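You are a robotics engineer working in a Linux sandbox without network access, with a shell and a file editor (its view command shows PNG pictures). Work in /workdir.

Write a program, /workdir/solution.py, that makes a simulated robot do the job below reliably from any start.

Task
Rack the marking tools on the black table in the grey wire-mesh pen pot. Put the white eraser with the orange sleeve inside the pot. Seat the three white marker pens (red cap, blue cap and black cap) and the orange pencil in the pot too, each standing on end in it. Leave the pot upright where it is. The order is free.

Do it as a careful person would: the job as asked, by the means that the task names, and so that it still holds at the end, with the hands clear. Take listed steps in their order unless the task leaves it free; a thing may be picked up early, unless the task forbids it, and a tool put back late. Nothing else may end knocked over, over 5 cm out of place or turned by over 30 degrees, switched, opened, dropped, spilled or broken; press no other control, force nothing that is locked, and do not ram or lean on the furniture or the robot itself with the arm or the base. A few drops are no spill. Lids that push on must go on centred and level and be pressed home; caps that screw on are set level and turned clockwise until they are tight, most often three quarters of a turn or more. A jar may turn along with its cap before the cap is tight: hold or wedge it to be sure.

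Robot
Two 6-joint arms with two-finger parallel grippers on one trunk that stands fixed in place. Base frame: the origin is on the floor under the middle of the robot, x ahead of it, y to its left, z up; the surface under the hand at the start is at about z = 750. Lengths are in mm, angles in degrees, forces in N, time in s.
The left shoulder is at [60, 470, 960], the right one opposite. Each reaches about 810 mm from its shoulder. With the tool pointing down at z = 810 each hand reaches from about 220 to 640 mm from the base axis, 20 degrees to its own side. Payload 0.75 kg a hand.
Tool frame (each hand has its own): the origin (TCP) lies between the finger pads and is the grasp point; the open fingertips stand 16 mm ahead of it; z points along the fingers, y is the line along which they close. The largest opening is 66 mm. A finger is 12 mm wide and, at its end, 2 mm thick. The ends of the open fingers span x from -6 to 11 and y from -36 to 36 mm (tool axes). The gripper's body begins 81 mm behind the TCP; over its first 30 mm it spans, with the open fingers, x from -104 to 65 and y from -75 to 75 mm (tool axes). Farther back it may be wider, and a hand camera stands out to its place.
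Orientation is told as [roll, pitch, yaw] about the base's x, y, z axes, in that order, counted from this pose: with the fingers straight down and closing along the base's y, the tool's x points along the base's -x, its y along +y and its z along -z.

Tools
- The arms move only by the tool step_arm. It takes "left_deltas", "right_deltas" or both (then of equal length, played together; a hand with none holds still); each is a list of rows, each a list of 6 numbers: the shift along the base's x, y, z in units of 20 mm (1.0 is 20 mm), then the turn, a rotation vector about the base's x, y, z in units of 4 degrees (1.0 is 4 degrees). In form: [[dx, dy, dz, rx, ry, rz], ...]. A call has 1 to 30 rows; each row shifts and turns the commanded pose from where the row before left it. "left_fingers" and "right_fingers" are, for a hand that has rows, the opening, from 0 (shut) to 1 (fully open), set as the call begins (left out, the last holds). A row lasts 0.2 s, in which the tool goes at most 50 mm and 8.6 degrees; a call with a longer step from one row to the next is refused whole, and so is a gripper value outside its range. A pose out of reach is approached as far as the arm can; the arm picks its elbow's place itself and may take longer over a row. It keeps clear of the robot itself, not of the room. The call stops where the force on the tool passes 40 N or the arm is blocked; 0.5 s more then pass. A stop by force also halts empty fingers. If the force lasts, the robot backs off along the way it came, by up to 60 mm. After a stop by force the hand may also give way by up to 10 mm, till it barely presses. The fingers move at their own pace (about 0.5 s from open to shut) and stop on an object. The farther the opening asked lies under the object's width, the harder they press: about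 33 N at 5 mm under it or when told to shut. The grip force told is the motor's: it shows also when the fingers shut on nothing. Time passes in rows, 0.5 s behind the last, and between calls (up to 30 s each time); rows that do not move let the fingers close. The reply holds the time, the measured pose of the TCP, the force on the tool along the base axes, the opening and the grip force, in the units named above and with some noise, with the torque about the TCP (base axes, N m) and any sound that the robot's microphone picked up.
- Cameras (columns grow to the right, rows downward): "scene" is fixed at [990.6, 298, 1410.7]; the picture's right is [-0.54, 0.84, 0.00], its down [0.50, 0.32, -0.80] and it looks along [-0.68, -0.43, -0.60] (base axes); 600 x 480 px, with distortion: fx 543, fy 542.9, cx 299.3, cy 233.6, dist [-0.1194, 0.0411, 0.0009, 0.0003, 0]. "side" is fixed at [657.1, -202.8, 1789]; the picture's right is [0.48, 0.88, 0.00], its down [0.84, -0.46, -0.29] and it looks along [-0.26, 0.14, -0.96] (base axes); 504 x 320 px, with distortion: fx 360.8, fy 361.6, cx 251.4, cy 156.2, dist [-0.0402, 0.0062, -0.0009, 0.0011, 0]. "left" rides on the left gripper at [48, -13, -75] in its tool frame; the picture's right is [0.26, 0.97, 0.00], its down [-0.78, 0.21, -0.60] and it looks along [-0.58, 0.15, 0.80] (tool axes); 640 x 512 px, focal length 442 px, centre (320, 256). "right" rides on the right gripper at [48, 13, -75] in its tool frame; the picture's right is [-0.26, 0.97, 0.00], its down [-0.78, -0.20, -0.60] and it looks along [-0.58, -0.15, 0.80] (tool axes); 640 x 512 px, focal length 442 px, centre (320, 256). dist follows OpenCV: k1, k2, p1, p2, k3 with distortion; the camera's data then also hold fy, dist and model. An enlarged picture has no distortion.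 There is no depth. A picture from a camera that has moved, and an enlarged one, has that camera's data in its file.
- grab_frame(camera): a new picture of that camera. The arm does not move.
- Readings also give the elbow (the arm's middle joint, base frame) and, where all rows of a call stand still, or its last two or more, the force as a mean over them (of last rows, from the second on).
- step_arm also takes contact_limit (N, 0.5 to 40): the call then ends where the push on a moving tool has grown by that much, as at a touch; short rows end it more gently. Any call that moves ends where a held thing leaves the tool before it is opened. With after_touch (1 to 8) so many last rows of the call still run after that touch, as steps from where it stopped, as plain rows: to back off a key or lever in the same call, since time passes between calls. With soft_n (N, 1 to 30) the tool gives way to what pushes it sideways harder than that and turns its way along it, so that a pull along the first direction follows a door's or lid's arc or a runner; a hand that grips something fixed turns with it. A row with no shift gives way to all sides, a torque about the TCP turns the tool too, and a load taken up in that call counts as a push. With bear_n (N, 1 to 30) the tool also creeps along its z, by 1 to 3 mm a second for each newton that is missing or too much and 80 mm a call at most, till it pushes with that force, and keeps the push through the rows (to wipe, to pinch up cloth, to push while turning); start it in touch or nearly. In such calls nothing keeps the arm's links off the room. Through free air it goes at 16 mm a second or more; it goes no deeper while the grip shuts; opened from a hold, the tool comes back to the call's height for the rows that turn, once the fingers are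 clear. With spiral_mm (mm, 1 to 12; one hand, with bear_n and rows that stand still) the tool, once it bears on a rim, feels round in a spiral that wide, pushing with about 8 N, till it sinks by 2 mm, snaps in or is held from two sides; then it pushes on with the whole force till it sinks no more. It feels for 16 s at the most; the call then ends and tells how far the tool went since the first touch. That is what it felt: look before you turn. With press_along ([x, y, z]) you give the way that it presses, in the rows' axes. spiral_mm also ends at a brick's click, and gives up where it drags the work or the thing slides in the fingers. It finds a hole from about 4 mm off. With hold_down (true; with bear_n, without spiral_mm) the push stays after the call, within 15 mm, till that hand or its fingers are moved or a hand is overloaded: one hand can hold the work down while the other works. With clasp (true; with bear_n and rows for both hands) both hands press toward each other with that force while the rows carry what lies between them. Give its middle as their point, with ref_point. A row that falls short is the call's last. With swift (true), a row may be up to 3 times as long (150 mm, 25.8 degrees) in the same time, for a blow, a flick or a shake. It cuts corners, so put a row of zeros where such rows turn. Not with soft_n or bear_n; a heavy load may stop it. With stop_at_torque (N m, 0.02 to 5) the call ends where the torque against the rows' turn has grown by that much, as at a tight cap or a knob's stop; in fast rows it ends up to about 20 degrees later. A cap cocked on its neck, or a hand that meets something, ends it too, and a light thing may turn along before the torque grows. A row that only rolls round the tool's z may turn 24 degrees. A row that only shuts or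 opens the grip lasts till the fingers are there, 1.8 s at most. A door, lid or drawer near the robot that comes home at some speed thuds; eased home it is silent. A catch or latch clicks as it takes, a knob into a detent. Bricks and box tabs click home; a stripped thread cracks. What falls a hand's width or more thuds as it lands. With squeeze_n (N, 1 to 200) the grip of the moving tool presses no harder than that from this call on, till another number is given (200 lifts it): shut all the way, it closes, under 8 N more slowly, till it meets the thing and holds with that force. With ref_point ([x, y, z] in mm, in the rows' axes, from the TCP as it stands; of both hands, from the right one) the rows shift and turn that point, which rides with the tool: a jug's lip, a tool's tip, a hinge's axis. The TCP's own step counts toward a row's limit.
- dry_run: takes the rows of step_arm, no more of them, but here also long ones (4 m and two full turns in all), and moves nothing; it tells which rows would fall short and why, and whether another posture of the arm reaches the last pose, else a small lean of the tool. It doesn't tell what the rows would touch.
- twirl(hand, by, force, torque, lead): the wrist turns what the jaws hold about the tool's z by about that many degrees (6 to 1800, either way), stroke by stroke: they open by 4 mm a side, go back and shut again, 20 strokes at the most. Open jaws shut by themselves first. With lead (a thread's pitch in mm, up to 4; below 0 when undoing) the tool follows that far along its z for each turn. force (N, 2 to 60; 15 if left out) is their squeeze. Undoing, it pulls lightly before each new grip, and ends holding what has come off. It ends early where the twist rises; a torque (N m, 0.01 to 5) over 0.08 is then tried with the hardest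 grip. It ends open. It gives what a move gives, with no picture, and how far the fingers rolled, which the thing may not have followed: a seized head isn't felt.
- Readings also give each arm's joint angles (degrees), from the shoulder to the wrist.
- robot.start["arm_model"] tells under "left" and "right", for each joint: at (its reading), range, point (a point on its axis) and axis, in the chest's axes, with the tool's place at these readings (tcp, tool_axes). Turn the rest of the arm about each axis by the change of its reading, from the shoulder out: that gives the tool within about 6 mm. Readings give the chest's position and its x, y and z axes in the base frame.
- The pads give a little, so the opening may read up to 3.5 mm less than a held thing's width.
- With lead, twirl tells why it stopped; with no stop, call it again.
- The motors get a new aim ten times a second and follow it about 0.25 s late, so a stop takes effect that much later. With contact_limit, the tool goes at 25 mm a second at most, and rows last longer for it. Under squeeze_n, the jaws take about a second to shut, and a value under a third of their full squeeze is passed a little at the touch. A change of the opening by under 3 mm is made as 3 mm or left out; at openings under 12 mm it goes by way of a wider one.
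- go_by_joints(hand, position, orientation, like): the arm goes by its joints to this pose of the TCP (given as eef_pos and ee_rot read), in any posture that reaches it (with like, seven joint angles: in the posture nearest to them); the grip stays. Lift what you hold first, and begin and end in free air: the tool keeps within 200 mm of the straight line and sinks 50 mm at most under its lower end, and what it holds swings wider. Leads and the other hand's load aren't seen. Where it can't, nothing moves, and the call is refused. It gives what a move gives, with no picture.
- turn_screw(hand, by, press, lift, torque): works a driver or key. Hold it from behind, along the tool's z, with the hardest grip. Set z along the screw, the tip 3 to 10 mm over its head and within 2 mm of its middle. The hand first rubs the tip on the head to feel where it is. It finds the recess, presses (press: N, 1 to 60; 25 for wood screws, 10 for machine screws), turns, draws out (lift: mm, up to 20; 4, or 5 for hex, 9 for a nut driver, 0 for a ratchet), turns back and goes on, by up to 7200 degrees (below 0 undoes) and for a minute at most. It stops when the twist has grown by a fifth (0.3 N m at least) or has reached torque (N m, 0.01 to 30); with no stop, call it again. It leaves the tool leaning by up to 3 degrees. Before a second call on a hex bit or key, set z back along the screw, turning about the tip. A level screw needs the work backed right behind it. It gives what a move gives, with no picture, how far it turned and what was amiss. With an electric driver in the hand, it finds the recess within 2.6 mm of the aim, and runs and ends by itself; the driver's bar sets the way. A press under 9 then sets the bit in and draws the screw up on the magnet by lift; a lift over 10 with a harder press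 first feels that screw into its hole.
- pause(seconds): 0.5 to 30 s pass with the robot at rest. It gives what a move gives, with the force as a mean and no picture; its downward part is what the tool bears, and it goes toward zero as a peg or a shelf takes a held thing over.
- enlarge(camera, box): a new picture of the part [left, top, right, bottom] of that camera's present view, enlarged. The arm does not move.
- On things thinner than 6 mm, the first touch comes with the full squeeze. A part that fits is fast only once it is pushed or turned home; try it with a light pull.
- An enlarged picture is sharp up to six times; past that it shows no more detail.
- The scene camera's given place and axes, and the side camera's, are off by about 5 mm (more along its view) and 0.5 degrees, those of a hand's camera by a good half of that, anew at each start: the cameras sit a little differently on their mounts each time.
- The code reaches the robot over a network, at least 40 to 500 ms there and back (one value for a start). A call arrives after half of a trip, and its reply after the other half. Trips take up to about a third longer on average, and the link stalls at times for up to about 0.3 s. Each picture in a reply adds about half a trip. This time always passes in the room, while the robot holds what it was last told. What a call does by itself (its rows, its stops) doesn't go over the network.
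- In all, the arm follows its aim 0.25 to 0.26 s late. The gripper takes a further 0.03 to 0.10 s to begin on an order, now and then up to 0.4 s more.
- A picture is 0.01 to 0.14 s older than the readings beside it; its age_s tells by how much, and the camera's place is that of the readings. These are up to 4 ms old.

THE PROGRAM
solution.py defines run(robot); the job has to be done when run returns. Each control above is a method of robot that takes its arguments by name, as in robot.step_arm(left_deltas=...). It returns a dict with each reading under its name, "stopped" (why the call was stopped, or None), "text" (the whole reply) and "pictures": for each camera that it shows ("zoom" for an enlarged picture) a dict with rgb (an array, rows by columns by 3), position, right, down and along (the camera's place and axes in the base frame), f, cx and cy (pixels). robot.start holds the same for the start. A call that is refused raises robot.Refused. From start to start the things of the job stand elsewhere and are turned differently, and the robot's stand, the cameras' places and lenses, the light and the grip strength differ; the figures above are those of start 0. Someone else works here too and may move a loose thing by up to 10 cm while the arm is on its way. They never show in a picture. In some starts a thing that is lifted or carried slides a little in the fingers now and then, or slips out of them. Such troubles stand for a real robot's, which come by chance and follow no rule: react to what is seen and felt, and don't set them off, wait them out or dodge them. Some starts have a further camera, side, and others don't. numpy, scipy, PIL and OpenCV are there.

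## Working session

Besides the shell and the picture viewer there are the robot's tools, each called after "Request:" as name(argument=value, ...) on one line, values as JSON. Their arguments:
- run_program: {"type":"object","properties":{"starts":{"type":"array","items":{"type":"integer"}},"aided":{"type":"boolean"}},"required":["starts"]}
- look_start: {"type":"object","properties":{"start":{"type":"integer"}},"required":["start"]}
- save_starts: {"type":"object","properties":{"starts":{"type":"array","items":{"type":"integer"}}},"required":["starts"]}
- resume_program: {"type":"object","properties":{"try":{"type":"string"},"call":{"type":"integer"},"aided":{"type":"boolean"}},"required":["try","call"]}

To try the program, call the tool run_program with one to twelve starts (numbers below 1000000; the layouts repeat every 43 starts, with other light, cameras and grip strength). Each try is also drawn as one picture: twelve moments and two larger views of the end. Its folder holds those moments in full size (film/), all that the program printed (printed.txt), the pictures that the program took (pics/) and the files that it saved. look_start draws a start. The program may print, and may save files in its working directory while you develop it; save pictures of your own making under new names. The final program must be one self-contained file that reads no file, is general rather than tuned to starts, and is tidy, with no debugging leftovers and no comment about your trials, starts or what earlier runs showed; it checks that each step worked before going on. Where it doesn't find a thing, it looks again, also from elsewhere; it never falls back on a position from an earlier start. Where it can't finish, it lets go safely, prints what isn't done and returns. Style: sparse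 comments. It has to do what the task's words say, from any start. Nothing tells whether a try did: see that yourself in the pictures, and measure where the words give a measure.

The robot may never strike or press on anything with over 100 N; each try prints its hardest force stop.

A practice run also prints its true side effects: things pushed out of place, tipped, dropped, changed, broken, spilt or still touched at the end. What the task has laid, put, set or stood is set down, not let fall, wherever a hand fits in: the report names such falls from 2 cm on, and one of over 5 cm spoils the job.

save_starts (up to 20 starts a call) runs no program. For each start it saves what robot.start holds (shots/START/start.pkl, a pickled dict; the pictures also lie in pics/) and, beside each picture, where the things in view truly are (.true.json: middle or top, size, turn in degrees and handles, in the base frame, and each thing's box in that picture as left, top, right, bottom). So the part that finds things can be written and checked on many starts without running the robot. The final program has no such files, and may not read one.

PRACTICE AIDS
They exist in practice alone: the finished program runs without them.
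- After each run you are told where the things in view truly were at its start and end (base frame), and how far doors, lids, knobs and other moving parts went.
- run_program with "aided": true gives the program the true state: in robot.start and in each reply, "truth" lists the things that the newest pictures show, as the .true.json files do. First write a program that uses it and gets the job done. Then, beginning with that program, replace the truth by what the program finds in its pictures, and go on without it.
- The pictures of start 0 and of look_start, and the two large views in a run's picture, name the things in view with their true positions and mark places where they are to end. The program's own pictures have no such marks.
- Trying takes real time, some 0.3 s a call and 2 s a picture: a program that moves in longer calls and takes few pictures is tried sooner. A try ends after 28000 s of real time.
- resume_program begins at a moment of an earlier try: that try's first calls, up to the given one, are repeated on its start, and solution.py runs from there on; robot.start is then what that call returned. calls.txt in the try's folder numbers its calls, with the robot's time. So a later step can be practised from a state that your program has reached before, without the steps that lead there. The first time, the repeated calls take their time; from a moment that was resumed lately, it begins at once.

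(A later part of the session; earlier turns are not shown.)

```bash
cd /workdir; ls runs/043_start762332; cat runs/043_start762332/printed.txt; cut -c1-220 runs/043_start762332/dbg.txt | head -150
```

```text
calls.txt
dbg.txt
film
film.png
log.pkl
moves.pkl
pics
printed.txt
solution.py
something is in the way of the blue marker | something is in the way of the blue marker | something is in the way of the black marker | cpu 192 calls 483 pictures 188 attempts {'eraser': 4, 'pencil': 2, 're
[1] jump left
[2] jump right
lay red marker [595.6 223.2 759. ]
lay blue marker [398.4 309.3 759. ]
lay pencil [288.6 -36.2 753.6]
lay pot [479.   86.3 750. ]
lay black marker [ 423.9 -234.3  759. ]
[3] discover pot@[483.  81. 750.]; eraser NOT FOUND; pen@[294. -39. 754.]; red@[599. 218. 759.]; blu@[404. 302. 759.]; bla@[ 428. -237.  759.]
[3] t=4 scene: bla@[ 429. -238.  759.] m0.86; blu@[405. 300. 759.] m0.87; pen@[295. -40. 754.] m0.73; red@[600. 216. 759.] m0.92
===== eraser
[4] t=4 scene: bla@[ 430. -238.  759.] m0.86; blu@[406. 300. 759.] m0.87; pen@[296. -40. 754.] m0.76; pot@[485.  79. 750.] m0.42; red@[601. 215. 759.] m0.92
[4] discover eraser NOT FOUND
[5] discover eraser NOT FOUND
[6] discover eraser NOT FOUND
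[7] discover eraser NOT FOUND
[8] discover eraser NOT FOUND
[9] discover eraser NOT FOUND
[10] discover eraser NOT FOUND
[11] discover eraser NOT FOUND
[12] discover eraser NOT FOUND
[13] discover eraser NOT FOUND
[14] discover eraser NOT FOUND
[15] discover eraser NOT FOUND
[16] discover eraser NOT FOUND
[17] discover eraser NOT FOUND
[18] travel left [-32.  -4. 106.   0.  69.  -0.] err 0.5
[19] t=42 left: red@[599. 212. 759.] m0.79
[20] travel left [-56.  22.  88.  22.  69. -87.] err 0.5
[21] t=47 left: blu@[406. 290. 759.] m0.82; pot@[484.  72. 750.] m0.24; red@[600. 207. 759.] m0.87
[23] travel left [ -9.  22.  89. -20.  68.  96.] err 0.5
[24] t=56 left: bla@[ 429. -245.  759.] m0.49; blu@[406. 290. 759.] m0.62; pot@[484.  72. 750.] m0.61; red@[600. 207. 759.] m0.81
[26] travel left [ -9.  14.  96. -42.  65. -85.] err 0.4
[27] t=68 left: blu@[406. 290. 759.] m0.74; red@[600. 207. 759.] m0.90
[30] travel left [-55.  14.  95.  44.  65.  95.] err 0.5
[31] t=84 left: pot@[484.  73. 750.] m0.40; red@[600. 207. 759.] m0.76
[32] travel left [-61.   1. 101.   1.  69.   5.] err 0.5
[33] discover eraser NOT FOUND
[34] travel left [-46.  23.  69.   1.  78.   5.] err 0.4
[35] discover eraser NOT FOUND
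[36] travel left [-37.  30.  70.   1.  55.   5.] err 0.4
[37] discover eraser NOT FOUND
[38] travel left [-43. -34. 133.   1.  72.   4.] err 0.3
[39] discover eraser NOT FOUND
[40] travel left [-28.  -4. 106.   1.  68.   5.] err 0.5
[41] discover eraser NOT FOUND
[42] travel left [-21.  29.  60.   1.  82.   5.] err 0.4
[43] discover eraser NOT FOUND
[44] travel left [ -7. -20. 115.   1.  95.   5.] err 0.4
[45] discover eraser NOT FOUND
[46] travel left [ -4. -15. 117.   1.  68.   5.] err 0.5
[47] discover eraser NOT FOUND
[48] travel left [-3. 19. 75.  1. 76.  5.] err 0.2
[49] discover eraser NOT FOUND
[50] travel left [  8. -25. 128.   0.  77.   0.] err 0.3
[51] travel right [ 49.  -3. 104.  -0.  69.   0.] err 0.5
[52] t=134 right: bla@[ 427. -245.  759.] m0.71; pen@[294. -48. 754.] m0.61; pot@[483.  72. 750.] m0.51
[53] travel right [ 26.  23.  87.  21.  68. -89.] err 0.1
[54] t=139 right: blu@[405. 290. 759.] m0.67; pen@[293. -48. 754.] m0.68; pot@[482.  72. 750.] m0.48
[56] travel right [ 73.  24.  87. -22.  68.  93.] err 0.6
[57] t=148 right: bla@[ 427. -245.  759.] m0.83; pen@[294. -48. 754.] m0.77
[59] travel right [ 72.  15.  94. -44.  64. -88.] err 0.2
[60] t=159 right: bla@[ 428. -246.  759.] m0.89; pen@[295. -49. 754.] m0.86; pot@[483.  73. 750.] m0.35
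[63] travel right [27. 15. 94. 43. 64. 93.] err 0.4
[64] t=175 right: bla@[ 428. -246.  759.] m0.72; pen@[295. -49. 754.] m0.62
[66] travel right [ 42. -35. 133.  -1.  72.   3.] err 0.6
lay eraser [ 506.5 -198.8  752.4]
[67] discover era@[ 505. -200.  756.]
plan right cost 1.1 lay slant 54 tool [ 490. -217.  768.] az 70 cpu 53
[68] travel right [ 23.  22.  93.   8.  58. -48.] err 0.1
[69] t=196 right: bla@[ 428. -246.  759.] m0.84; era@[ 503. -198.  756.] m0.76; pot@[484.  72. 750.] m0.45; red@[599. 207. 759.] m0.87
[70] travel right [ 21.  28. 106.  55.  32. -90.] err 0.6
[71] go [ 488. -215.  828.] miss 1.8 off [-0.9 -0.9 -2. ] w 46.1 F [-0.6, 0.2, -8.9]
[72] t=200 right: era@[ 503. -198.  756.] m0.76; red@[599. 207. 759.] m0.78
[73] go [ 488. -215.  786.] miss 1.6 off [ 0.6 -1.   1.9] w 46.1 F [-7.2, -2.6, 5.7]
[74] t=202 right: bla@[ 428. -246.  759.] m0.65; era@[ 503. -198.  756.] m0.68; red@[599. 207. 759.] m0.65
[75] go [ 488. -215.  778.] miss 0.6 off [ 0.5 -0.2  0.2] w 46.1 F [-6.8, -3.7, 6.5]
[80] touch 1.5 Fz 11.0
[81] grip 0 -> 20.9 tool [ 488.4 -212.5  769. ] lowest 751.4
[82] go [ 488. -212.  789.] miss 2.9 off [-1.8 -1.1 -3.1] w 20.9 F [11.9, 4.3, -10.7]
[83] go [ 488. -215.  828.] miss 1.5 off [-0.6  0.2 -2.2] w 20.9 F [0.2, 0.6, -10.5]
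[84] pursue n=76 score 0.66 era@[ 497. -189.  812.] moved [ 1.7  4.2 -2.6] 1deg ri:0.54/0.6 sc:0.78/0.8
[84] pursue n=316 score 0.66 era@[ 497. -189.  812.] moved [ 1.7  4.2 -2.6] 1deg ri:0.54/0.6 sc:0.78/0.8
[84] t=217 right: era@[ 497. -188.  812.] m0.66
[85] t=217 scene: era@[ 497. -189.  812.] m0.78
[87] travel right [ 58.  48.  66. -41.  68. 106.] err 0.2
[88] pursue n=76 score 0.50 era@[478. -90. 817.] moved [-0.7  1.1  0.2] 0deg ri:0.29/0.6 sc:0.70/0.8
[88] pursue n=271 score 0.50 era@[478. -90. 817.] moved [-0.7  1.1  0.2] 0deg ri:0.29/0.6 sc:0.70/0.8
[88] t=226 right: bla@[ 429. -246.  759.] m0.84
[89] t=226 scene: bla@[ 429. -246.  759.] m0.76; era@[478. -90. 817.] m0.70; pot@[485.  72. 750.] m0.47
lower lay cost 1.5 foot [453.3 -74.2 756. ] top [ 506.7 -105.8  756. ] az -31
[90] go [457. -77. 822.] miss 1.0 off [0.6 0.1 0.5] w 20.9 F [-5.6, -7.6, 4.2]
[91] go [457. -77. 815.] miss 1.0 off [ 0.6 -0.5 -1.1] w 20.9 F [-7.4, -10.5, 4.7]
[92] go [457. -77. 782.] miss 0.7 off [ 0.3  0.5 -0.8] w 20.9 F [-8.3, -12.7, 5.4]
[93] go [457. -77. 768.] miss 1.0 off [-0.4 -0.3  1.4] w 20.9 F [-1.3, -1.5, 6.8]
[94] grip 27 -> 27.7 tool [456.5 -76.9 769.6] lowest 751.9
lay eraser [479.6 -90.3 755.9]
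[95] go [456. -77. 795.] miss 1.9 off [-0.4 -0.5 -2.9] w 27.9 F [10.7, 15.4, -9.2]
[96] go [457. -77. 830.] miss 1.4 off [ 1.  -0.6 -1.4] w 27.9 F [1.7, 4.2, -8.5]
===== eraser
plan right cost 0.0 stand slant 48 tool [457. -77. 767.] az -31 cpu 61
[97] travel right [ 54.  42.  59. -11.  78.  89.] err 0.2
[98] t=247 right: era@[479. -90. 756.] m0.66
[99] travel right [ 59.  49.  67. -46.  69. 111.] err 0.3
[100] go [456. -77. 827.] miss 0.7 off [-0.4  0.1 -0.9] w 37.8 F [-10.5, -16.7, 2.9]
[101] t=253 right: bla@[ 430. -246.  759.] m0.82; era@[479. -91. 756.] m0.73
[102] go [456. -77. 785.] miss 1.1 off [ 0.1 -1.   0.5] w 37.8 F [-10.1, -15.0, 5.7]
[103] t=255 right: bla@[ 430. -246.  759.] m0.79; era@[479. -91. 756.] m0.60
[104] go [456. -77. 777.] miss 1.4 off [ 1.1 -0.7 -0.2] w 37.8 F [-7.7, -13.2, 6.5]
[109] touch 1.6 Fz 7.9
[110] grip 0 -> 20.9 tool [456.5 -76.1 768.9] lowest 751.7
[111] go [456. -76. 789.] miss 2.7 off [-0.2 -1.5 -3.8] w 20.9 F [10.9, 18.1, -10.0]
[112] go [456. -77. 827.] miss 1.0 off [-0.4  0.6 -1.2] w 20.9 F [8.9, 12.7, -8.0]
[113] pursue n=76 score 0.39 era@[479. -90. 813.] moved [ 1.4  0.2 -2.8] 1deg ri:0.03/0.6 sc:0.74/0.9
[113] pursue n=316 score 0.39 era@[479. -90. 813.] moved [ 1.4  0.2 -2.8] 1deg ri:0.03/0.6 sc:0.74/0.9
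[113] t=269 right: bla@[ 430. -246.  759.] m0.82
[114] t=269 scene: bla@[ 430. -246.  759.] m0.84; era@[479. -90. 813.] m0.75; pot@[486.  73. 750.] m0.48
[116] travel right [ 66.  37.  85. -58.  51. -77.] err 0.4
[117] pursue n=76 score 0.69 era@[417. -31. 837.] lean 1 moved [ 0.2 -0.2 -0.5] 1deg ri:0.69/0.6 sc:0.69/0.9
[117] pursue n=316 score 0.69 era@[417. -31. 837.] lean 1 moved [ 0.2 -0.2 -0.5] 1deg ri:0.69/0.6 sc:0.69/0.9
[117] t=287 right: era@[417. -30. 836.] lean 2 m0.77; pot@[486.  73. 750.] m0.14
[118] t=287 scene: bla@[ 430. -246.  759.] m0.69; era@[417. -30. 836.] lean 2 m0.63; pen@[297. -49. 754.] m0.86; pot@[486.  73. 750.] m0.48
lower stand cost 2.3 foot [420. -30. 750.] top [420. -30. 812.] az -1
[119] go [406. -30. 862.] miss 1.7 off [1.  0.5 1.8] w 20.9 F [-1.0, -5.9, 4.0]
[120] go [406. -30. 855.] miss 1.1 off [-0.2 -0.9 -0.3] w 20.9 F [1.3, 0.6, 4.8]
[121] go [406. -30. 822.] miss 0.6 off [-0.4  0.4 -0.1] w 20.9 F [-5.0, -13.8, 4.6]
[122] go [406. -30. 809.] miss 1.0 off [ 0.1 -0.9  0.6] w 20.9 F [-1.4, -0.3, 6.8]
[123] grip 27 -> 26.7 tool [405.7 -29.7 807.9] lowest 794.9
lay eraser [420.  -31.  780.1]
[124] go [406. -30. 833.] miss 3.1 off [-0.6 -2.4 -3. ] w 26.7 F [1.9, 1.3, -8.8]
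[125] go [406. -30. 870.] miss 1.1 off [-0.8  0.7  0.5] w 26.7 F [1.6, 0.2, -9.4]
===== eraser
plan left cost 0.0 pot slant -23 tool [420. -27. 819.] az -91 cpu 70
[127] travel right [ -8. -25. 128.   0.  77.  -0.] err 0.5
[128] travel left [-48.  40.  58.  -6.  75.  49.] err 0.2
[129] t=319 left: bla@[ 431. -246.  759.] m0.63; era@[419. -31. 781.] lean 0 m0.60; pen@[297. -49. 754.] m0.45; pot@[486.  73. 750.] m0.46
[130] travel left [-50.  46.  55. -16.  62.  53.] err 0.6
[131] go [419. -27. 879.] miss 1.0 off [-0.8  0.5 -0.8] w 28.0 F [-18.5, 20.3, -1.1]
[132] t=322 left: bla@[ 431. -246.  759.] m0.63; era@[419. -31. 781.] lean 0 m0.55
[133] go [419. -27. 837.] miss 1.0 off [-0.4 -0.5  1.3] w 28.0 F [3.3, -4.0, 4.9]
[134] t=324 left: bla@[ 431. -246.  759.] m0.64; era@[419. -31. 781.] lean 0 m0.53
[135] go [419. -27. 829.] miss 0.6 off [-0.   0.1 -1. ] w 28.0 F [3.1, -4.5, 5.2]
[136] go [419. -27. 819.] miss 1.3 off [-0.9  0.8 -0.7] w 28.0 F [-6.1, 8.1, 3.5]
[137] grip 0 -> 10.5 tool [416.8 -25.5 814.7] lowest 796.8
[138] go [417. -26. 835.] miss 0.8 off [-0.6 -0.1 -1. ] w 10.4 F [-0.4, -0.4, -9.2]
[139] go [419. -27. 879.] miss 1.4 off [ 0.7  0.2 -2.1] w 10.4 F [0.1, -0.3, -8.7]
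[140] pursue n=76 score 0.58 era@[419. -32. 842.] lean 1 moved [-0.1 -1.1  3.3] 1deg le:0.58/0.6 sc:0.59/0.8
[140] pursue n=271 score 0.58 era@[419. -32. 842.] lean 1 moved [-0.1 -1.1  3.3] 1deg le:0.58/0.6 sc:0.59/0.8
[140] t=334 left: bla@[ 431. -246.  759.] m0.52; era@[419. -33. 842.] lean 1 m0.55
[141] t=334 scene: bla@[ 431. -246.  759.] m0.74; era@[419. -32. 842.] lean 0 m0.59; pen@[297. -49. 754.] m0.80; pot@[486.  73. 750.] m0.33
[142] travel left [-35.  34.  64. -19.  71.  65.] err 0.2
```

```bash
cd /workdir/dev; cat j_job.py
```

```text
# ---------------------------------------------------------------- the job

ORDER = ["eraser", "red marker", "blue marker", "black marker", "pencil"]
ATTEMPTS = 14
FALLBACKS = {"pot": ("pot", "stand", "lay"), "stand": ("stand", "lay"), "lay": ("lay", "stand"),
             "regrip": ("lay", "pot")}


def nearer_hand(point):
    return min(HANDS, key=lambda hand: norm(SHOULDER[hand] - point))


class Job:
    def __init__(self, robot):
        self.robot, self.belief = robot, Belief()
        self.arms = Arms(robot, self.belief)
        self.eyes = Eyes(robot, self.belief, self.arms)
        self.racked, self.unconfirmed, self.last_held = self.eyes.racked, set(), {}
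        self.parked = {hand: self.eyes.parking(hand) for hand in HANDS}
        self.calibrated, self.waiting, self.exit, self.goal = set(), set(), {}, {}
        self.failed, self.bumps = ({name: [] for name in TOOLS} for _ in range(2))
        self.relays, self.attempts, self.put_off, self.doubts = (dict.fromkeys(TOOLS, 0) for _ in range(4))
        self.pot_missed = self.fresh_starts = 0

    def held(self, hand):
        return next((name for name, holder in self.belief.holder.items() if holder == hand), None)

    def slipped(self, hand, name):
        return self.arms.opening[hand] < 0.45 * grip_width(name, self.belief.own_pose(name))

    def planner(self, name):
        return Planner(self.eyes, name, self.bumps[name], self.doubts[name] > 0)

    def travel(self, hand, goal, opening=None):
        if goal is None:
            raise Setback(f"the {hand} arm can't get there")
        arms, name = self.arms, self.held(hand)
        carried = placed(SHAPES[name].balls, self.belief.own_pose(name)) if name else None
        for slowness in (1, 1.5, 2.5, 4):
            lift = route(self.belief, hand, goal, Room(self.belief, [name]), carried)
            stopped = arms.swing(hand, goal, lift, slowness, opening)
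            if not stopped or "force" not in stopped:
                break
        if stopped:
            raise Setback(f"the {hand} arm stopped: {stopped}")
        if hand in arms.adrift or np.abs(goal - self.belief.q[hand]).max() > rad(1.8):
            self.attempt(arms.jump, hand, solve(hand, arms.command[hand]))

    def park(self, *hands):
        for hand in hands:
            if np.abs(self.belief.q[hand] - self.parked[hand]).max() > rad(6):
                self.travel(hand, self.parked[hand])

    def look_at(self, hand, target, azimuth, tilt, distance, **wishes):
        q = viewpoint(self.belief, hand, target, azimuth, rad(tilt), distance, **wishes)
        self.travel(hand, q, FULL_OPENING)

    def use(self, hand):
        """Clears the other arm away; the first time, looks from several sides to learn how this one truly stands."""
        belief = self.belief
        self.park(*(other for other in HANDS if other != hand))
        if hand in self.calibrated or "pot" not in belief.base:
            return
        handy = SHOULDER[hand] + vec(330, -200 * SIDE[hand], 0)
        places = [belief.pose(name).p for name in belief.base if name not in self.racked]
        target = np.mean(sorted(places, key=lambda place: norm(place - handy))[:2] + [belief.pose("pot").p], 0)
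        outward, blind = heading(target - SHOULDER[hand]) + rad((0, 25, -25)[self.fresh_starts % 3]), 0
        for turn, tilt, distance, rolled in ((0, 10, 380, False), (60, 20, 300, False), (-60, 20, 300, False),
                                             (-50, 40, 330, True), (50, 40, 330, True)):
            q = viewpoint(belief, hand, target, outward + rad(turn), rad(tilt), distance, rolled)
            if q is not None:
                self.travel(hand, q, FULL_OPENING)
                blind += not self.eyes.observe(self.eyes.view(hand))
        if blind > 2 and not any(belief.holder.values()):
            self.start_afresh()
            raise Setback(f"the {hand} hand's pictures don't fit what is known")
        self.calibrated.add(hand)

    def missing(self):
        return [name for name in SHAPES if name not in self.belief.base]

    def survey(self):
        self.park(*HANDS)
        views = [self.eyes.view(camera) for camera in self.eyes.fixed]
        for view in views if self.belief.base else ():
            self.eyes.observe(view)
        self.eyes.discover(views, self.missing())
        self.eyes.map_table(views[0])
        return views

    def sweep(self, name):
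        """Searches the table closer up: with the fixed cameras, then with those of the empty hands."""
        belief, eyes = self.belief, self.eyes
        spots = [vec(x, y, TABLE) for y in (0, 230, -230, 440, -440) for x in (330, 520, 700)]
        for camera in sorted(eyes.fixed, reverse=True):
            for spot in spots:
                view = name not in belief.base and eyes.view(camera, spot, 190)
                if view:
                    eyes.discover([view], self.missing(), spot, 130, 2)
        for spot in sorted(spots, key=lambda spot: spot[1] < 0):
            hand = "left" if spot[1] >= 0 else "right"
            if name not in belief.base and not self.held(hand):
                self.use(hand)
                self.look_at(hand, spot, heading(spot - SHOULDER[hand]), 10, 380)
                eyes.discover([eyes.view(hand)], self.missing(), spot, 220, 4)

    def find(self, name):
        """Looks for a thing on the table and, if it left the fingers near the pot, in there or upright beside it."""
        belief = self.belief
        self.survey()
        last = self.last_held.get(name)
        if name not in belief.base and last and norm((last.p - belief.pose("pot").p)[:2]) < 200:
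            hand = nearer_hand(belief.pose("pot").p)
            self.use(hand)
            self.rack(hand, name, last)
            if name not in belief.base and name != "eraser":
                spot = vec(*ends(name, last)[0][:2], TABLE + 60)
                self.look_at(hand, spot, heading(spot - SHOULDER[hand]), 25, 320)
                self.eyes.discover_upright(self.eyes.views(spot, 160, hand), name, spot)
        if name not in belief.base:
            self.sweep(name)
        if name not in belief.base and last and inside(name, last, belief.pose("pot").p, 6):
            belief.put(name, last, LOOSE)
            self.racked.append(name)
            self.unconfirmed.add(name)
        if name not in belief.base:
            self.eyes.ruled_out[name].clear()
            self.waiting.add(name)
            for other in TOOLS if name == "pot" else [name]:
                self.attempts[other] += ATTEMPTS // 4
            raise Setback(f"the {name} can't be found")

    def look_over(self, hand, name, azimuth):
        """Makes sure from above where a thing lies."""
        belief, eyes = self.belief, self.eyes
        self.use(hand)
        for turn, distance in ((0, 240), (60, 320)):
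            pose = belief.pose(name)
            self.look_at(hand, pose.p, azimuth + rad(turn), 10, distance, watched=pose(SHAPES[name].balls[::2, :3]))
            if name in eyes.observe(eyes.view(hand), hunt=name):
                eyes.sightings[name].append(belief.pose(name).p)
                return
        eyes.lose(name)
        raise Setback(f"the {name} isn't where it was")

    def approach(self, name):
        """Chooses a hand and a grasp, if there is one, that still fit after a near look."""
        for _ in range(4):
            planned = self.belief.pose(name)
            hand, grasp = self.planner(name).grasp(self.failed[name], self.relays[name])
            hand = hand or nearer_hand(planned.p)
            self.look_over(hand, name, heading(-grasp.tool(planned).R[:, 0] if grasp else planned.p - SHOULDER[hand]))
            if not differs(self.belief.pose(name), planned, 7, 6):
                return hand, grasp
        raise Setback(f"the {name} keeps moving")

    def nudge(self, name):
        """Pushes a thing that can't be grasped where it lies."""
        planned = self.belief.pose(name)
        hand, tools, end = self.planner(name).push()
        if not hand:
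            self.waiting.add(name)
            self.put_off[name] += 1
            if self.put_off[name] % 3 == 0:
                self.eyes.lose(name, for_good=True)
            raise Setback(f"there is no way to take the {name} now")
        self.use(hand)
        self.descend(hand, Grasp(name, tools[0].inv() @ planned, 0, "lay", FULL_OPENING))
        shift = self.belief.tool(hand).p + 1.5 * UP - tools[0].p
        for tool in tools[1:]:
            self.arms.go(hand, tool.moved(shift), 3, pace=4)
        self.eyes.lay(name, end, 15)
        self.exit[hand] = tools[-1].moved(shift + 60 * UP)
        self.leave(hand)

    def descend(self, hand, grasp):
        """Brings the open fingers down beside a thing, and checks on the way that it's still there."""
        belief, arms, name = self.belief, self.arms, grasp.name
        planned = belief.pose(name)

        def tool(height):
            return grasp.tool(belief.pose(name)).moved(height * UP)

        self.travel(hand, belief.joints(hand, tool(60)), grasp.opening)
        self.exit[hand] = tool(60)
        self.failed[name].append(tool(0))
        for height, within in ((60, 6), (18, 2.5)):
            arms.go(hand, tool(height), within)
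            seen = self.eyes.confirm(hand, name)
            if not seen or differs(belief.pose(name), planned, 10, 10):
                if not seen:
                    self.eyes.lose(name)
                raise Setback(f"the {name} isn't where it was")
        arms.go(hand, tool(10), 2.0, pace=5)
        if on_end(planned):
            arms.go(hand, tool(0), 2.5, pace=3)
        else:
            arms.touch_down(hand, tool(0))
        if belief.tool(hand).p[2] > tool(5).p[2]:
            raise Setback(f"the fingers don't get down beside the {name}")

    def pick(self, hand, grasp):
        belief, arms, name = self.belief, self.arms, grasp.name
        self.descend(hand, grasp)
        if not -5 < arms.grip(hand, 0) - grasp.width < 5:
            arms.grip(hand, max(grasp.opening, arms.opening[hand] + 8))
            if sum(norm(other.p - belief.pose(name).p) < 90 for other in self.failed[name]) >= 3:
                self.failed[name].clear()
                self.eyes.lose(name, for_good=True)
            raise Setback(f"the fingers missed the {name}")
        belief.put(name, squared(grasp.grip), HELD, hand)
        self.goal[name] = grasp.goal
        self.failed[name].pop()
        arms.go(hand, belief.tool(hand).moved(20 * UP), 20, pace=5)
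        self.leave(hand)

    def leave(self, hand):
        """Goes back up the way the hand came down."""
        if hand in self.exit:
            self.arms.go(hand, self.exit[hand], 15, pace=8)
            del self.exit[hand]

    def inspect(self, hand, name):
        """Looks at the held thing and its surroundings from all cameras; returns what they confirm."""
        belief = self.belief
        if self.slipped(hand, name):
            raise Setback(f"the {name} has slipped out")
        about, pot = belief.pose(name).p, belief.pose("pot").p
        over_pot = norm((about - pot)[:2]) < 100
        if over_pot:
            belief.loosen("pot", on_table("pot", 0.7, 0))
        views = self.eyes.views((about + pot + 50 * UP) / 2 if over_pot else about, 140, hand)
        seen = self.eyes.check_grip(views, name)
        for other in self.racked if over_pot else ():
            self.eyes.check_racked(views, other)
        return seen

    def choose_placing(self, hand, name):
        planner, options = self.planner(name), []
        for goal in FALLBACKS[self.goal[name]]:
            if goal != "stand" or name == "eraser":
                options.append(planner.placing(hand, self.belief.own_pose(name), goal))
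                if options[-1].cost < 9 + self.attempts[name]:
                    break
        best = min(options, key=lambda placing: placing.cost)
        if best.pose is None:
            raise Setback(f"there is no place for the {name}")
        return best

    def deliver(self, hand, name):
        """Takes a held thing to the pot, or to a place on the table from which it is better taken."""
        belief = self.belief
        self.inspect(hand, name)
        vouched = False
        for _ in range(5):
            placing, grip, pot = self.choose_placing(hand, name), belief.own_pose(name), belief.pose("pot").p
            top = 60 if placing.goal != "pot" else 120 if name == "eraser" else 150
            contents = {other: belief.pose(other) for other in self.racked}
            self.travel(hand, belief.joints(hand, placing.tool(grip, top)))
            seen = self.inspect(hand, name)
            if placing.goal == "pot" and "pot" not in seen and not vouched:
                self.hunt_pot(name)
                vouched = True
                continue
            if placing.goal == "pot" and self.in_doubt(name, name in seen):
                continue
            shift = (belief.pose("pot").p - pot) * (1, 1, 0)
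            stirred = any(differs(belief.pose(other), pose.moved(shift), 5, 8) for other, pose in contents.items())
            if norm(shift) < 6 and not stirred and not differs(belief.own_pose(name), grip, 6, 7):
                placing.pose = placing.pose.moved(shift * (placing.goal == "pot"))
                return self.lower(hand, name, placing, top)
        raise Setback(f"the {name} or the pot doesn't keep still")

    def in_doubt(self, name, seen):
        """Whether the grip is too unsure for the pot; a better view is then sought, and failing that a new grip."""
        before = self.doubts[name]
        if before > 2 or seen and (before or self.eyes.foot_doubt(name) < 2.2):
            return False
        self.doubts[name] += 1
        if before == 1:
            self.goal[name] = "regrip"
        return True

    def hunt_pot(self, held):
        """Looks for the pot with the arms out of the way; if that fails twice, the held thing is to be laid down."""
        self.park(*HANDS)
        views = [self.eyes.view(camera) for camera in self.eyes.fixed]
        if not self.eyes.see_pot(views):
            self.eyes.discover(views, ["pot"])
            self.pot_missed += 1
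            if self.pot_missed > 1:
                self.goal[held] = "lay"
            raise Setback("the pot isn't where it was")

    def looks_into_pot(self, hand):
        """Looks down from one side after another, and yields the views of each look that shows the pot."""
        for turn in (0, 70, -70):
            middle = self.belief.pose("pot").p + 70 * UP
            self.look_at(hand, middle, heading(middle - SHOULDER[hand]) + rad(turn), 15, 260)
            views = self.eyes.views(middle, 100, hand)
            if self.eyes.see_pot(views):
                self.pot_missed = 0
                yield views

    def watch(self, hand, name, placing):
        """Checks on the way down that the thing and the pot have kept their places."""
        belief = self.belief
        grip, pot = belief.own_pose(name), belief.pose("pot").p
        belief.loosen(name, HELD / 9)
        if name not in self.eyes.observe(self.eyes.view(hand)):
            self.inspect(hand, name)
        shift = (belief.pose("pot").p - pot) * (1, 1, 0)
        if norm(shift) > 6 or differs(belief.own_pose(name), grip, 8, 8):
            raise Setback(f"the {name} or the pot has shifted")
        placing.pose = placing.pose.moved(shift)

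    def lower(self, hand, name, placing, top):
        belief, arms = self.belief, self.arms

        def tool(height):
            return placing.tool(belief.own_pose(name), height)

        self.exit[hand] = tool(top)
        for height in [h for h in (top - 8, 110, 82, 45, 12) if h < top - 5]:
            foot = foot_of(name, belief.own_pose(name))[0]
            miss = arms.go(hand, tool(height), 2.0, (foot, PINCH), 8)
            if miss > 5 or miss > 2 and arms.borne[hand] > BEARING:
                self.bumps[name].append((*(belief.tool(hand)(foot) - 5 * UP), 5))
                raise Setback(f"something is in the way of the {name}")
            if height in (110, 45) and placing.goal == "pot":
                self.watch(hand, name, placing)
        arms.go(hand, tool(-1.5), 20, pace=3)
        if placing.goal == "pot" and name in CAPS and belief.tool(hand).p[2] > tool(2.5).p[2]:
            # Short of the floor, the cap may be resting on the rim.
            placing.pose = placing.pose.moved(3 * unit((belief.pose("pot").p - placing.pose.p) * (1, 1, 0)))
            for height in (9, -1.5):
                arms.go(hand, tool(height), 20, pace=3)
        pose = self.last_held[name] = belief.pose(name)
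        arms.grip(hand, max(grip_width(name, belief.own_pose(name)) + (5 if name == "eraser" else 8), 15))
        if placing.goal == "pot":
            belief.put(name, pose, LOOSE)
            belief.loosen("pot", on_table("pot", 1.5, 0))
        else:
            self.eyes.lay(name, pose, 4)
            self.relays[name] += placing.goal == "lay"
        arms.go(hand, belief.tool(hand).moved(placing.way * 25), 20, pace=4)
        self.leave(hand)
        if placing.goal == "pot":
            self.rack(hand, name, pose)

    def rack(self, hand, name, pose):
        """Looks into the pot, notes how everything in it stands, and counts this thing as racked if it is there."""
        belief, eyes, seen = self.belief, self.eyes, set()
        belief.put(name, pose, LOOSE)
        self.racked.append(name)
        try:
            for views in self.looks_into_pot(hand):
                for other in self.racked:
                    afresh = other == name or other in self.unconfirmed
                    if other not in seen and eyes.check_racked(views, other, afresh) > SEEN_IN_POT:
                        seen.add(other)
                self.unconfirmed -= seen
                if name in seen:
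                    break
        finally:
            if name not in seen:
                belief.drop(self.racked.pop())

    def recover(self):
        """Brings the hands back into free air and notes what has been lost."""
        self.belief.loosen("pot", on_table("pot", 2.5, 0))
        for hand in HANDS:
            self.arms.rest(hand)
            name = self.held(hand)
            if name and self.slipped(hand, name):
                self.last_held[name] = self.belief.pose(name)
                self.belief.drop(name)
            self.leave(hand)

    def start_afresh(self):
        """Forgets how the arms truly stand and where exactly the things lie."""
        belief = self.belief
        self.park(*HANDS)
        belief.forget_arms()
        self.calibrated.clear()
        self.fresh_starts += 1
        for name in TOOLS:
            if name in belief.base and name not in self.racked:
                self.eyes.lay(name, belief.pose(name))
        self.eyes.see_pot(self.survey())

    def let_go(self, hand, name):
        """Lays down a thing that can't be racked."""
        self.goal[name] = "lay"
        for _ in range(2):
            if self.held(hand) and not self.attempt(self.deliver, hand, name):
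                self.attempt(self.recover)
        if self.held(hand):
            tool = self.exit[hand] = self.belief.tool(hand)
            balls = np.vstack([placed(finger_points(20), tool), *self.eyes.shapes([name])])
            self.attempt(self.arms.go, hand, tool.moved(UP * (TABLE - (balls[:, 2] - balls[:, 3]).min())), 20)
            self.arms.grip(hand, self.arms.opening[hand] + 10)
            self.belief.drop(name)
            self.leave(hand)

    def advance(self, name):
        """One pick and one placing, or a push, that bring a thing nearer to the pot."""
        if self.pot_missed > 1 and "pot" in self.belief.base and not any(self.belief.holder.values()):
            hand = nearer_hand(self.belief.pose("pot").p)
            self.use(hand)
            if not any(self.looks_into_pot(hand)):
                self.belief.drop("pot")
        for needed in ("pot", name):
            if needed not in self.belief.base:
                self.find(needed)
        if name not in self.racked:
            if not self.belief.holder[name]:
                hand, grasp = self.approach(name)
                if not grasp:
                    return self.nudge(name)
                self.pick(hand, grasp)
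            self.deliver(self.belief.holder[name], name)
            self.waiting.clear()

    def begin(self):
        for hand in HANDS:
            self.attempt(self.arms.jump, hand, self.parked[hand])
        for view in self.survey():
            self.eyes.observe(view, [name for name in TOOLS if name in self.belief.base])
            self.eyes.remember(view)

    def take_stock(self):
        """With the hands clear, makes sure that nothing counted as racked lies on the table."""
        belief, eyes = self.belief, self.eyes
        self.park(*HANDS)
        for name in eyes.strays(eyes.view("scene")):
            if eyes.check_racked(eyes.views(belief.pose("pot").p + 70 * UP, 100), name) < 0.45:
                self.racked.remove(name)
                belief.drop(name)

    def attempt(self, step, *arguments):
        try:
            step(*arguments)
        except (Setback, self.robot.Refused, ArithmeticError, ValueError, cv2.error) as trouble:
            print(trouble)
            return False
        return True

    def next_thing(self):
        left = [name for name in ORDER if name not in self.racked and self.attempts[name] < ATTEMPTS]
        return min(left, key=lambda name: (not self.belief.holder.get(name), name in self.waiting), default=None)

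    def run(self):
        self.attempt(self.begin)
        setbacks = 0
        while self.next_thing():
            name = self.next_thing()
            self.attempts[name] += 1
            setbacks = 0 if self.attempt(self.advance, name) else setbacks + 1
            if setbacks:
                self.attempt(self.recover)
            if setbacks and setbacks % 3 == 0 and "pot" in self.belief.base and not any(self.belief.holder.values()):
                self.attempt(self.start_afresh)
            if self.belief.holder.get(name) and self.attempts[name] >= ATTEMPTS:
                self.attempt(self.let_go, self.belief.holder[name], name)
            if not self.next_thing() and "pot" in self.belief.base:
                self.attempt(self.take_stock)
        if "pot" not in self.belief.base:
            print("Not done: the pot can't be found standing upright, so nothing is known to be racked in it.")
            return
        for name in ORDER:
            if name not in self.racked:
                print(f"Not done: the {name} isn't in the pot.")
            elif name in self.unconfirmed:
                print(f"The {name} was let go in the pot, but couldn't be seen there.")


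def run(robot):
    Job(robot).run()
```

View /workdir/runs/043_start762332/film.png

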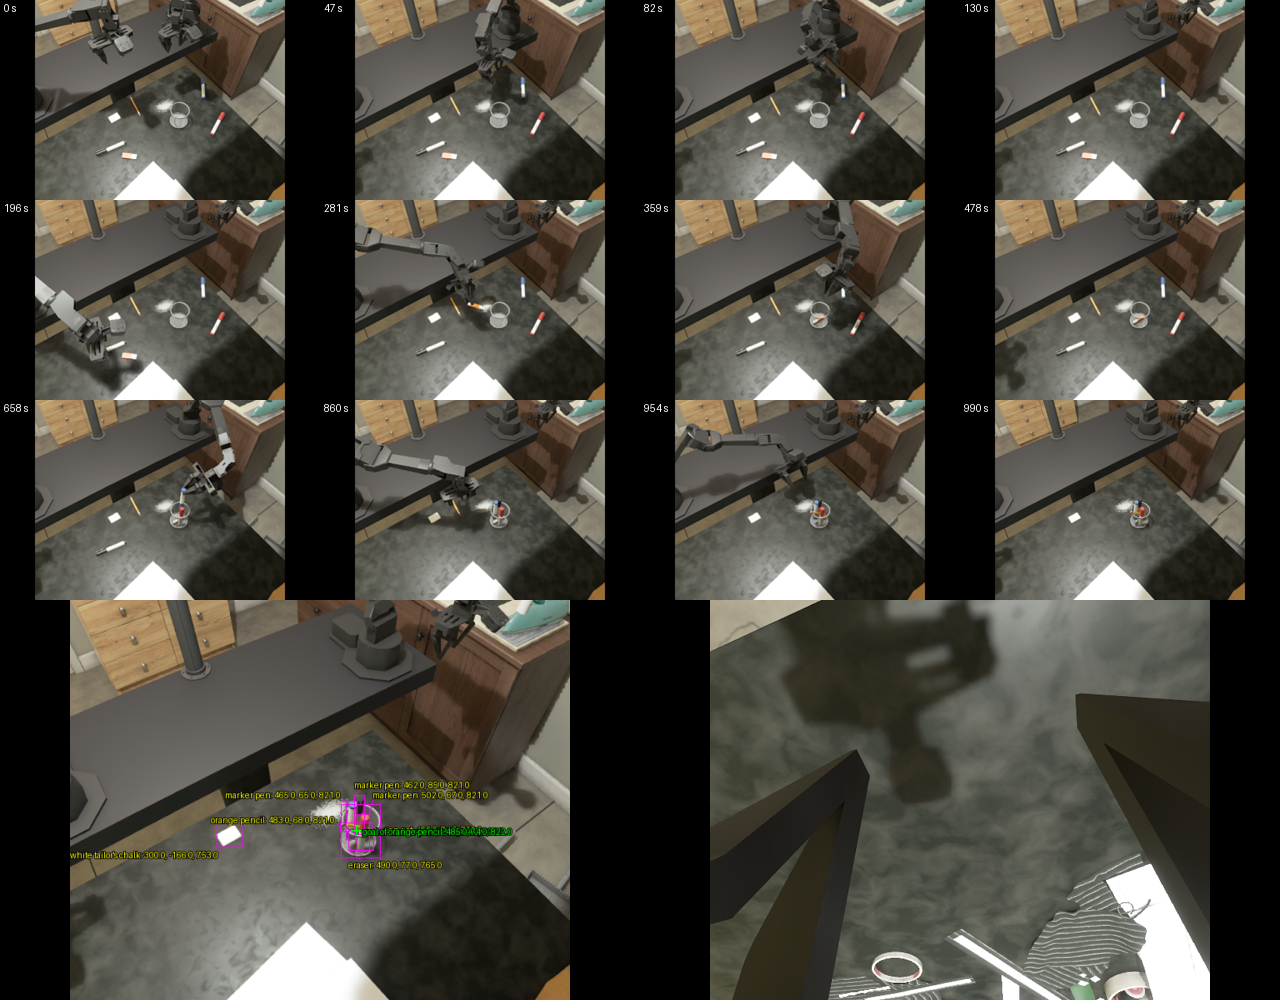

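```bash
cd /workdir; grep -nE "=====|lower|plan|racked|way|lay " runs/043_start762332/dbg.txt | cut -c1-200 | tail -60
```

```text
3:lay red marker [595.6 223.2 759. ]
4:lay blue marker [398.4 309.3 759. ]
5:lay pencil [288.6 -36.2 753.6]
6:lay pot [479.   86.3 750. ]
7:lay black marker [ 423.9 -234.3  759. ]
10:===== eraser
66:lay eraser [ 506.5 -198.8  752.4]
68:plan right cost 1.1 lay slant 54 tool [ 490. -217.  768.] az 70 cpu 53
90:lower lay cost 1.5 foot [453.3 -74.2 756. ] top [ 506.7 -105.8  756. ] az -31
96:lay eraser [479.6 -90.3 755.9]
99:===== eraser
100:plan right cost 0.0 stand slant 48 tool [457. -77. 767.] az -31 cpu 61
122:lower stand cost 2.3 foot [420. -30. 750.] top [420. -30. 812.] az -1
128:lay eraser [420.  -31.  780.1]
131:===== eraser
132:plan left cost 0.0 pot slant -23 tool [420. -27. 819.] az -91 cpu 70
155:lower pot cost 2.8 foot [ -1.5 -19.5   9.3] top [ -1.5 -19.5  71.3] az -91
182:===== eraser
245:===== red marker
246:plan left cost 0.0 pot slant 50 tool [579. 262. 767.] az -67 cpu 110
273:lower pot cost 0.0 foot [20.  -7.5  0.4] top [ 20.   -7.5 135.4] az -90
304:===== blue marker
305:plan left cost 0.1 pot slant 58 tool [452. 256. 768.] az 141 cpu 122
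330:lower pot cost 0.0 foot [12.5 15.   0.6] top [ 12.5  15.  135.6] az -90
352:something is in the way of the blue marker
355:===== blue marker
371:lower pot cost 0.0 foot [ 0.  20.   0.6] top [  0.   20.  135.6] az -105
393:something is in the way of the blue marker
396:===== blue marker
399:lay pencil [297.1 -43.6 753.5]
413:lower pot cost 0.0 foot [-20.  -10.    0.9] top [-20.  -10.  135.9] az -90
447:===== black marker
448:plan right cost 0.0 pot slant 50 tool [ 422. -305.  767.] az 81 cpu 151
475:lower pot cost 1.6 foot [-7.5 10.   0.9] top [ -7.5  10.  135.9] az 45
483:something is in the way of the black marker
486:===== black marker
504:lower pot cost 2.6 foot [-20.   12.5   0.9] top [-20.   12.5 135.9] az 76
525:===== pencil
526:plan right cost 0.3 pot slant 66 tool [348. -49. 768.] az 176 cpu 161
555:lower pot cost 3.4 foot [ 0.  15.6  7.6] top [  0.  -19.7 130.6] az 90
587:===== pencil
```

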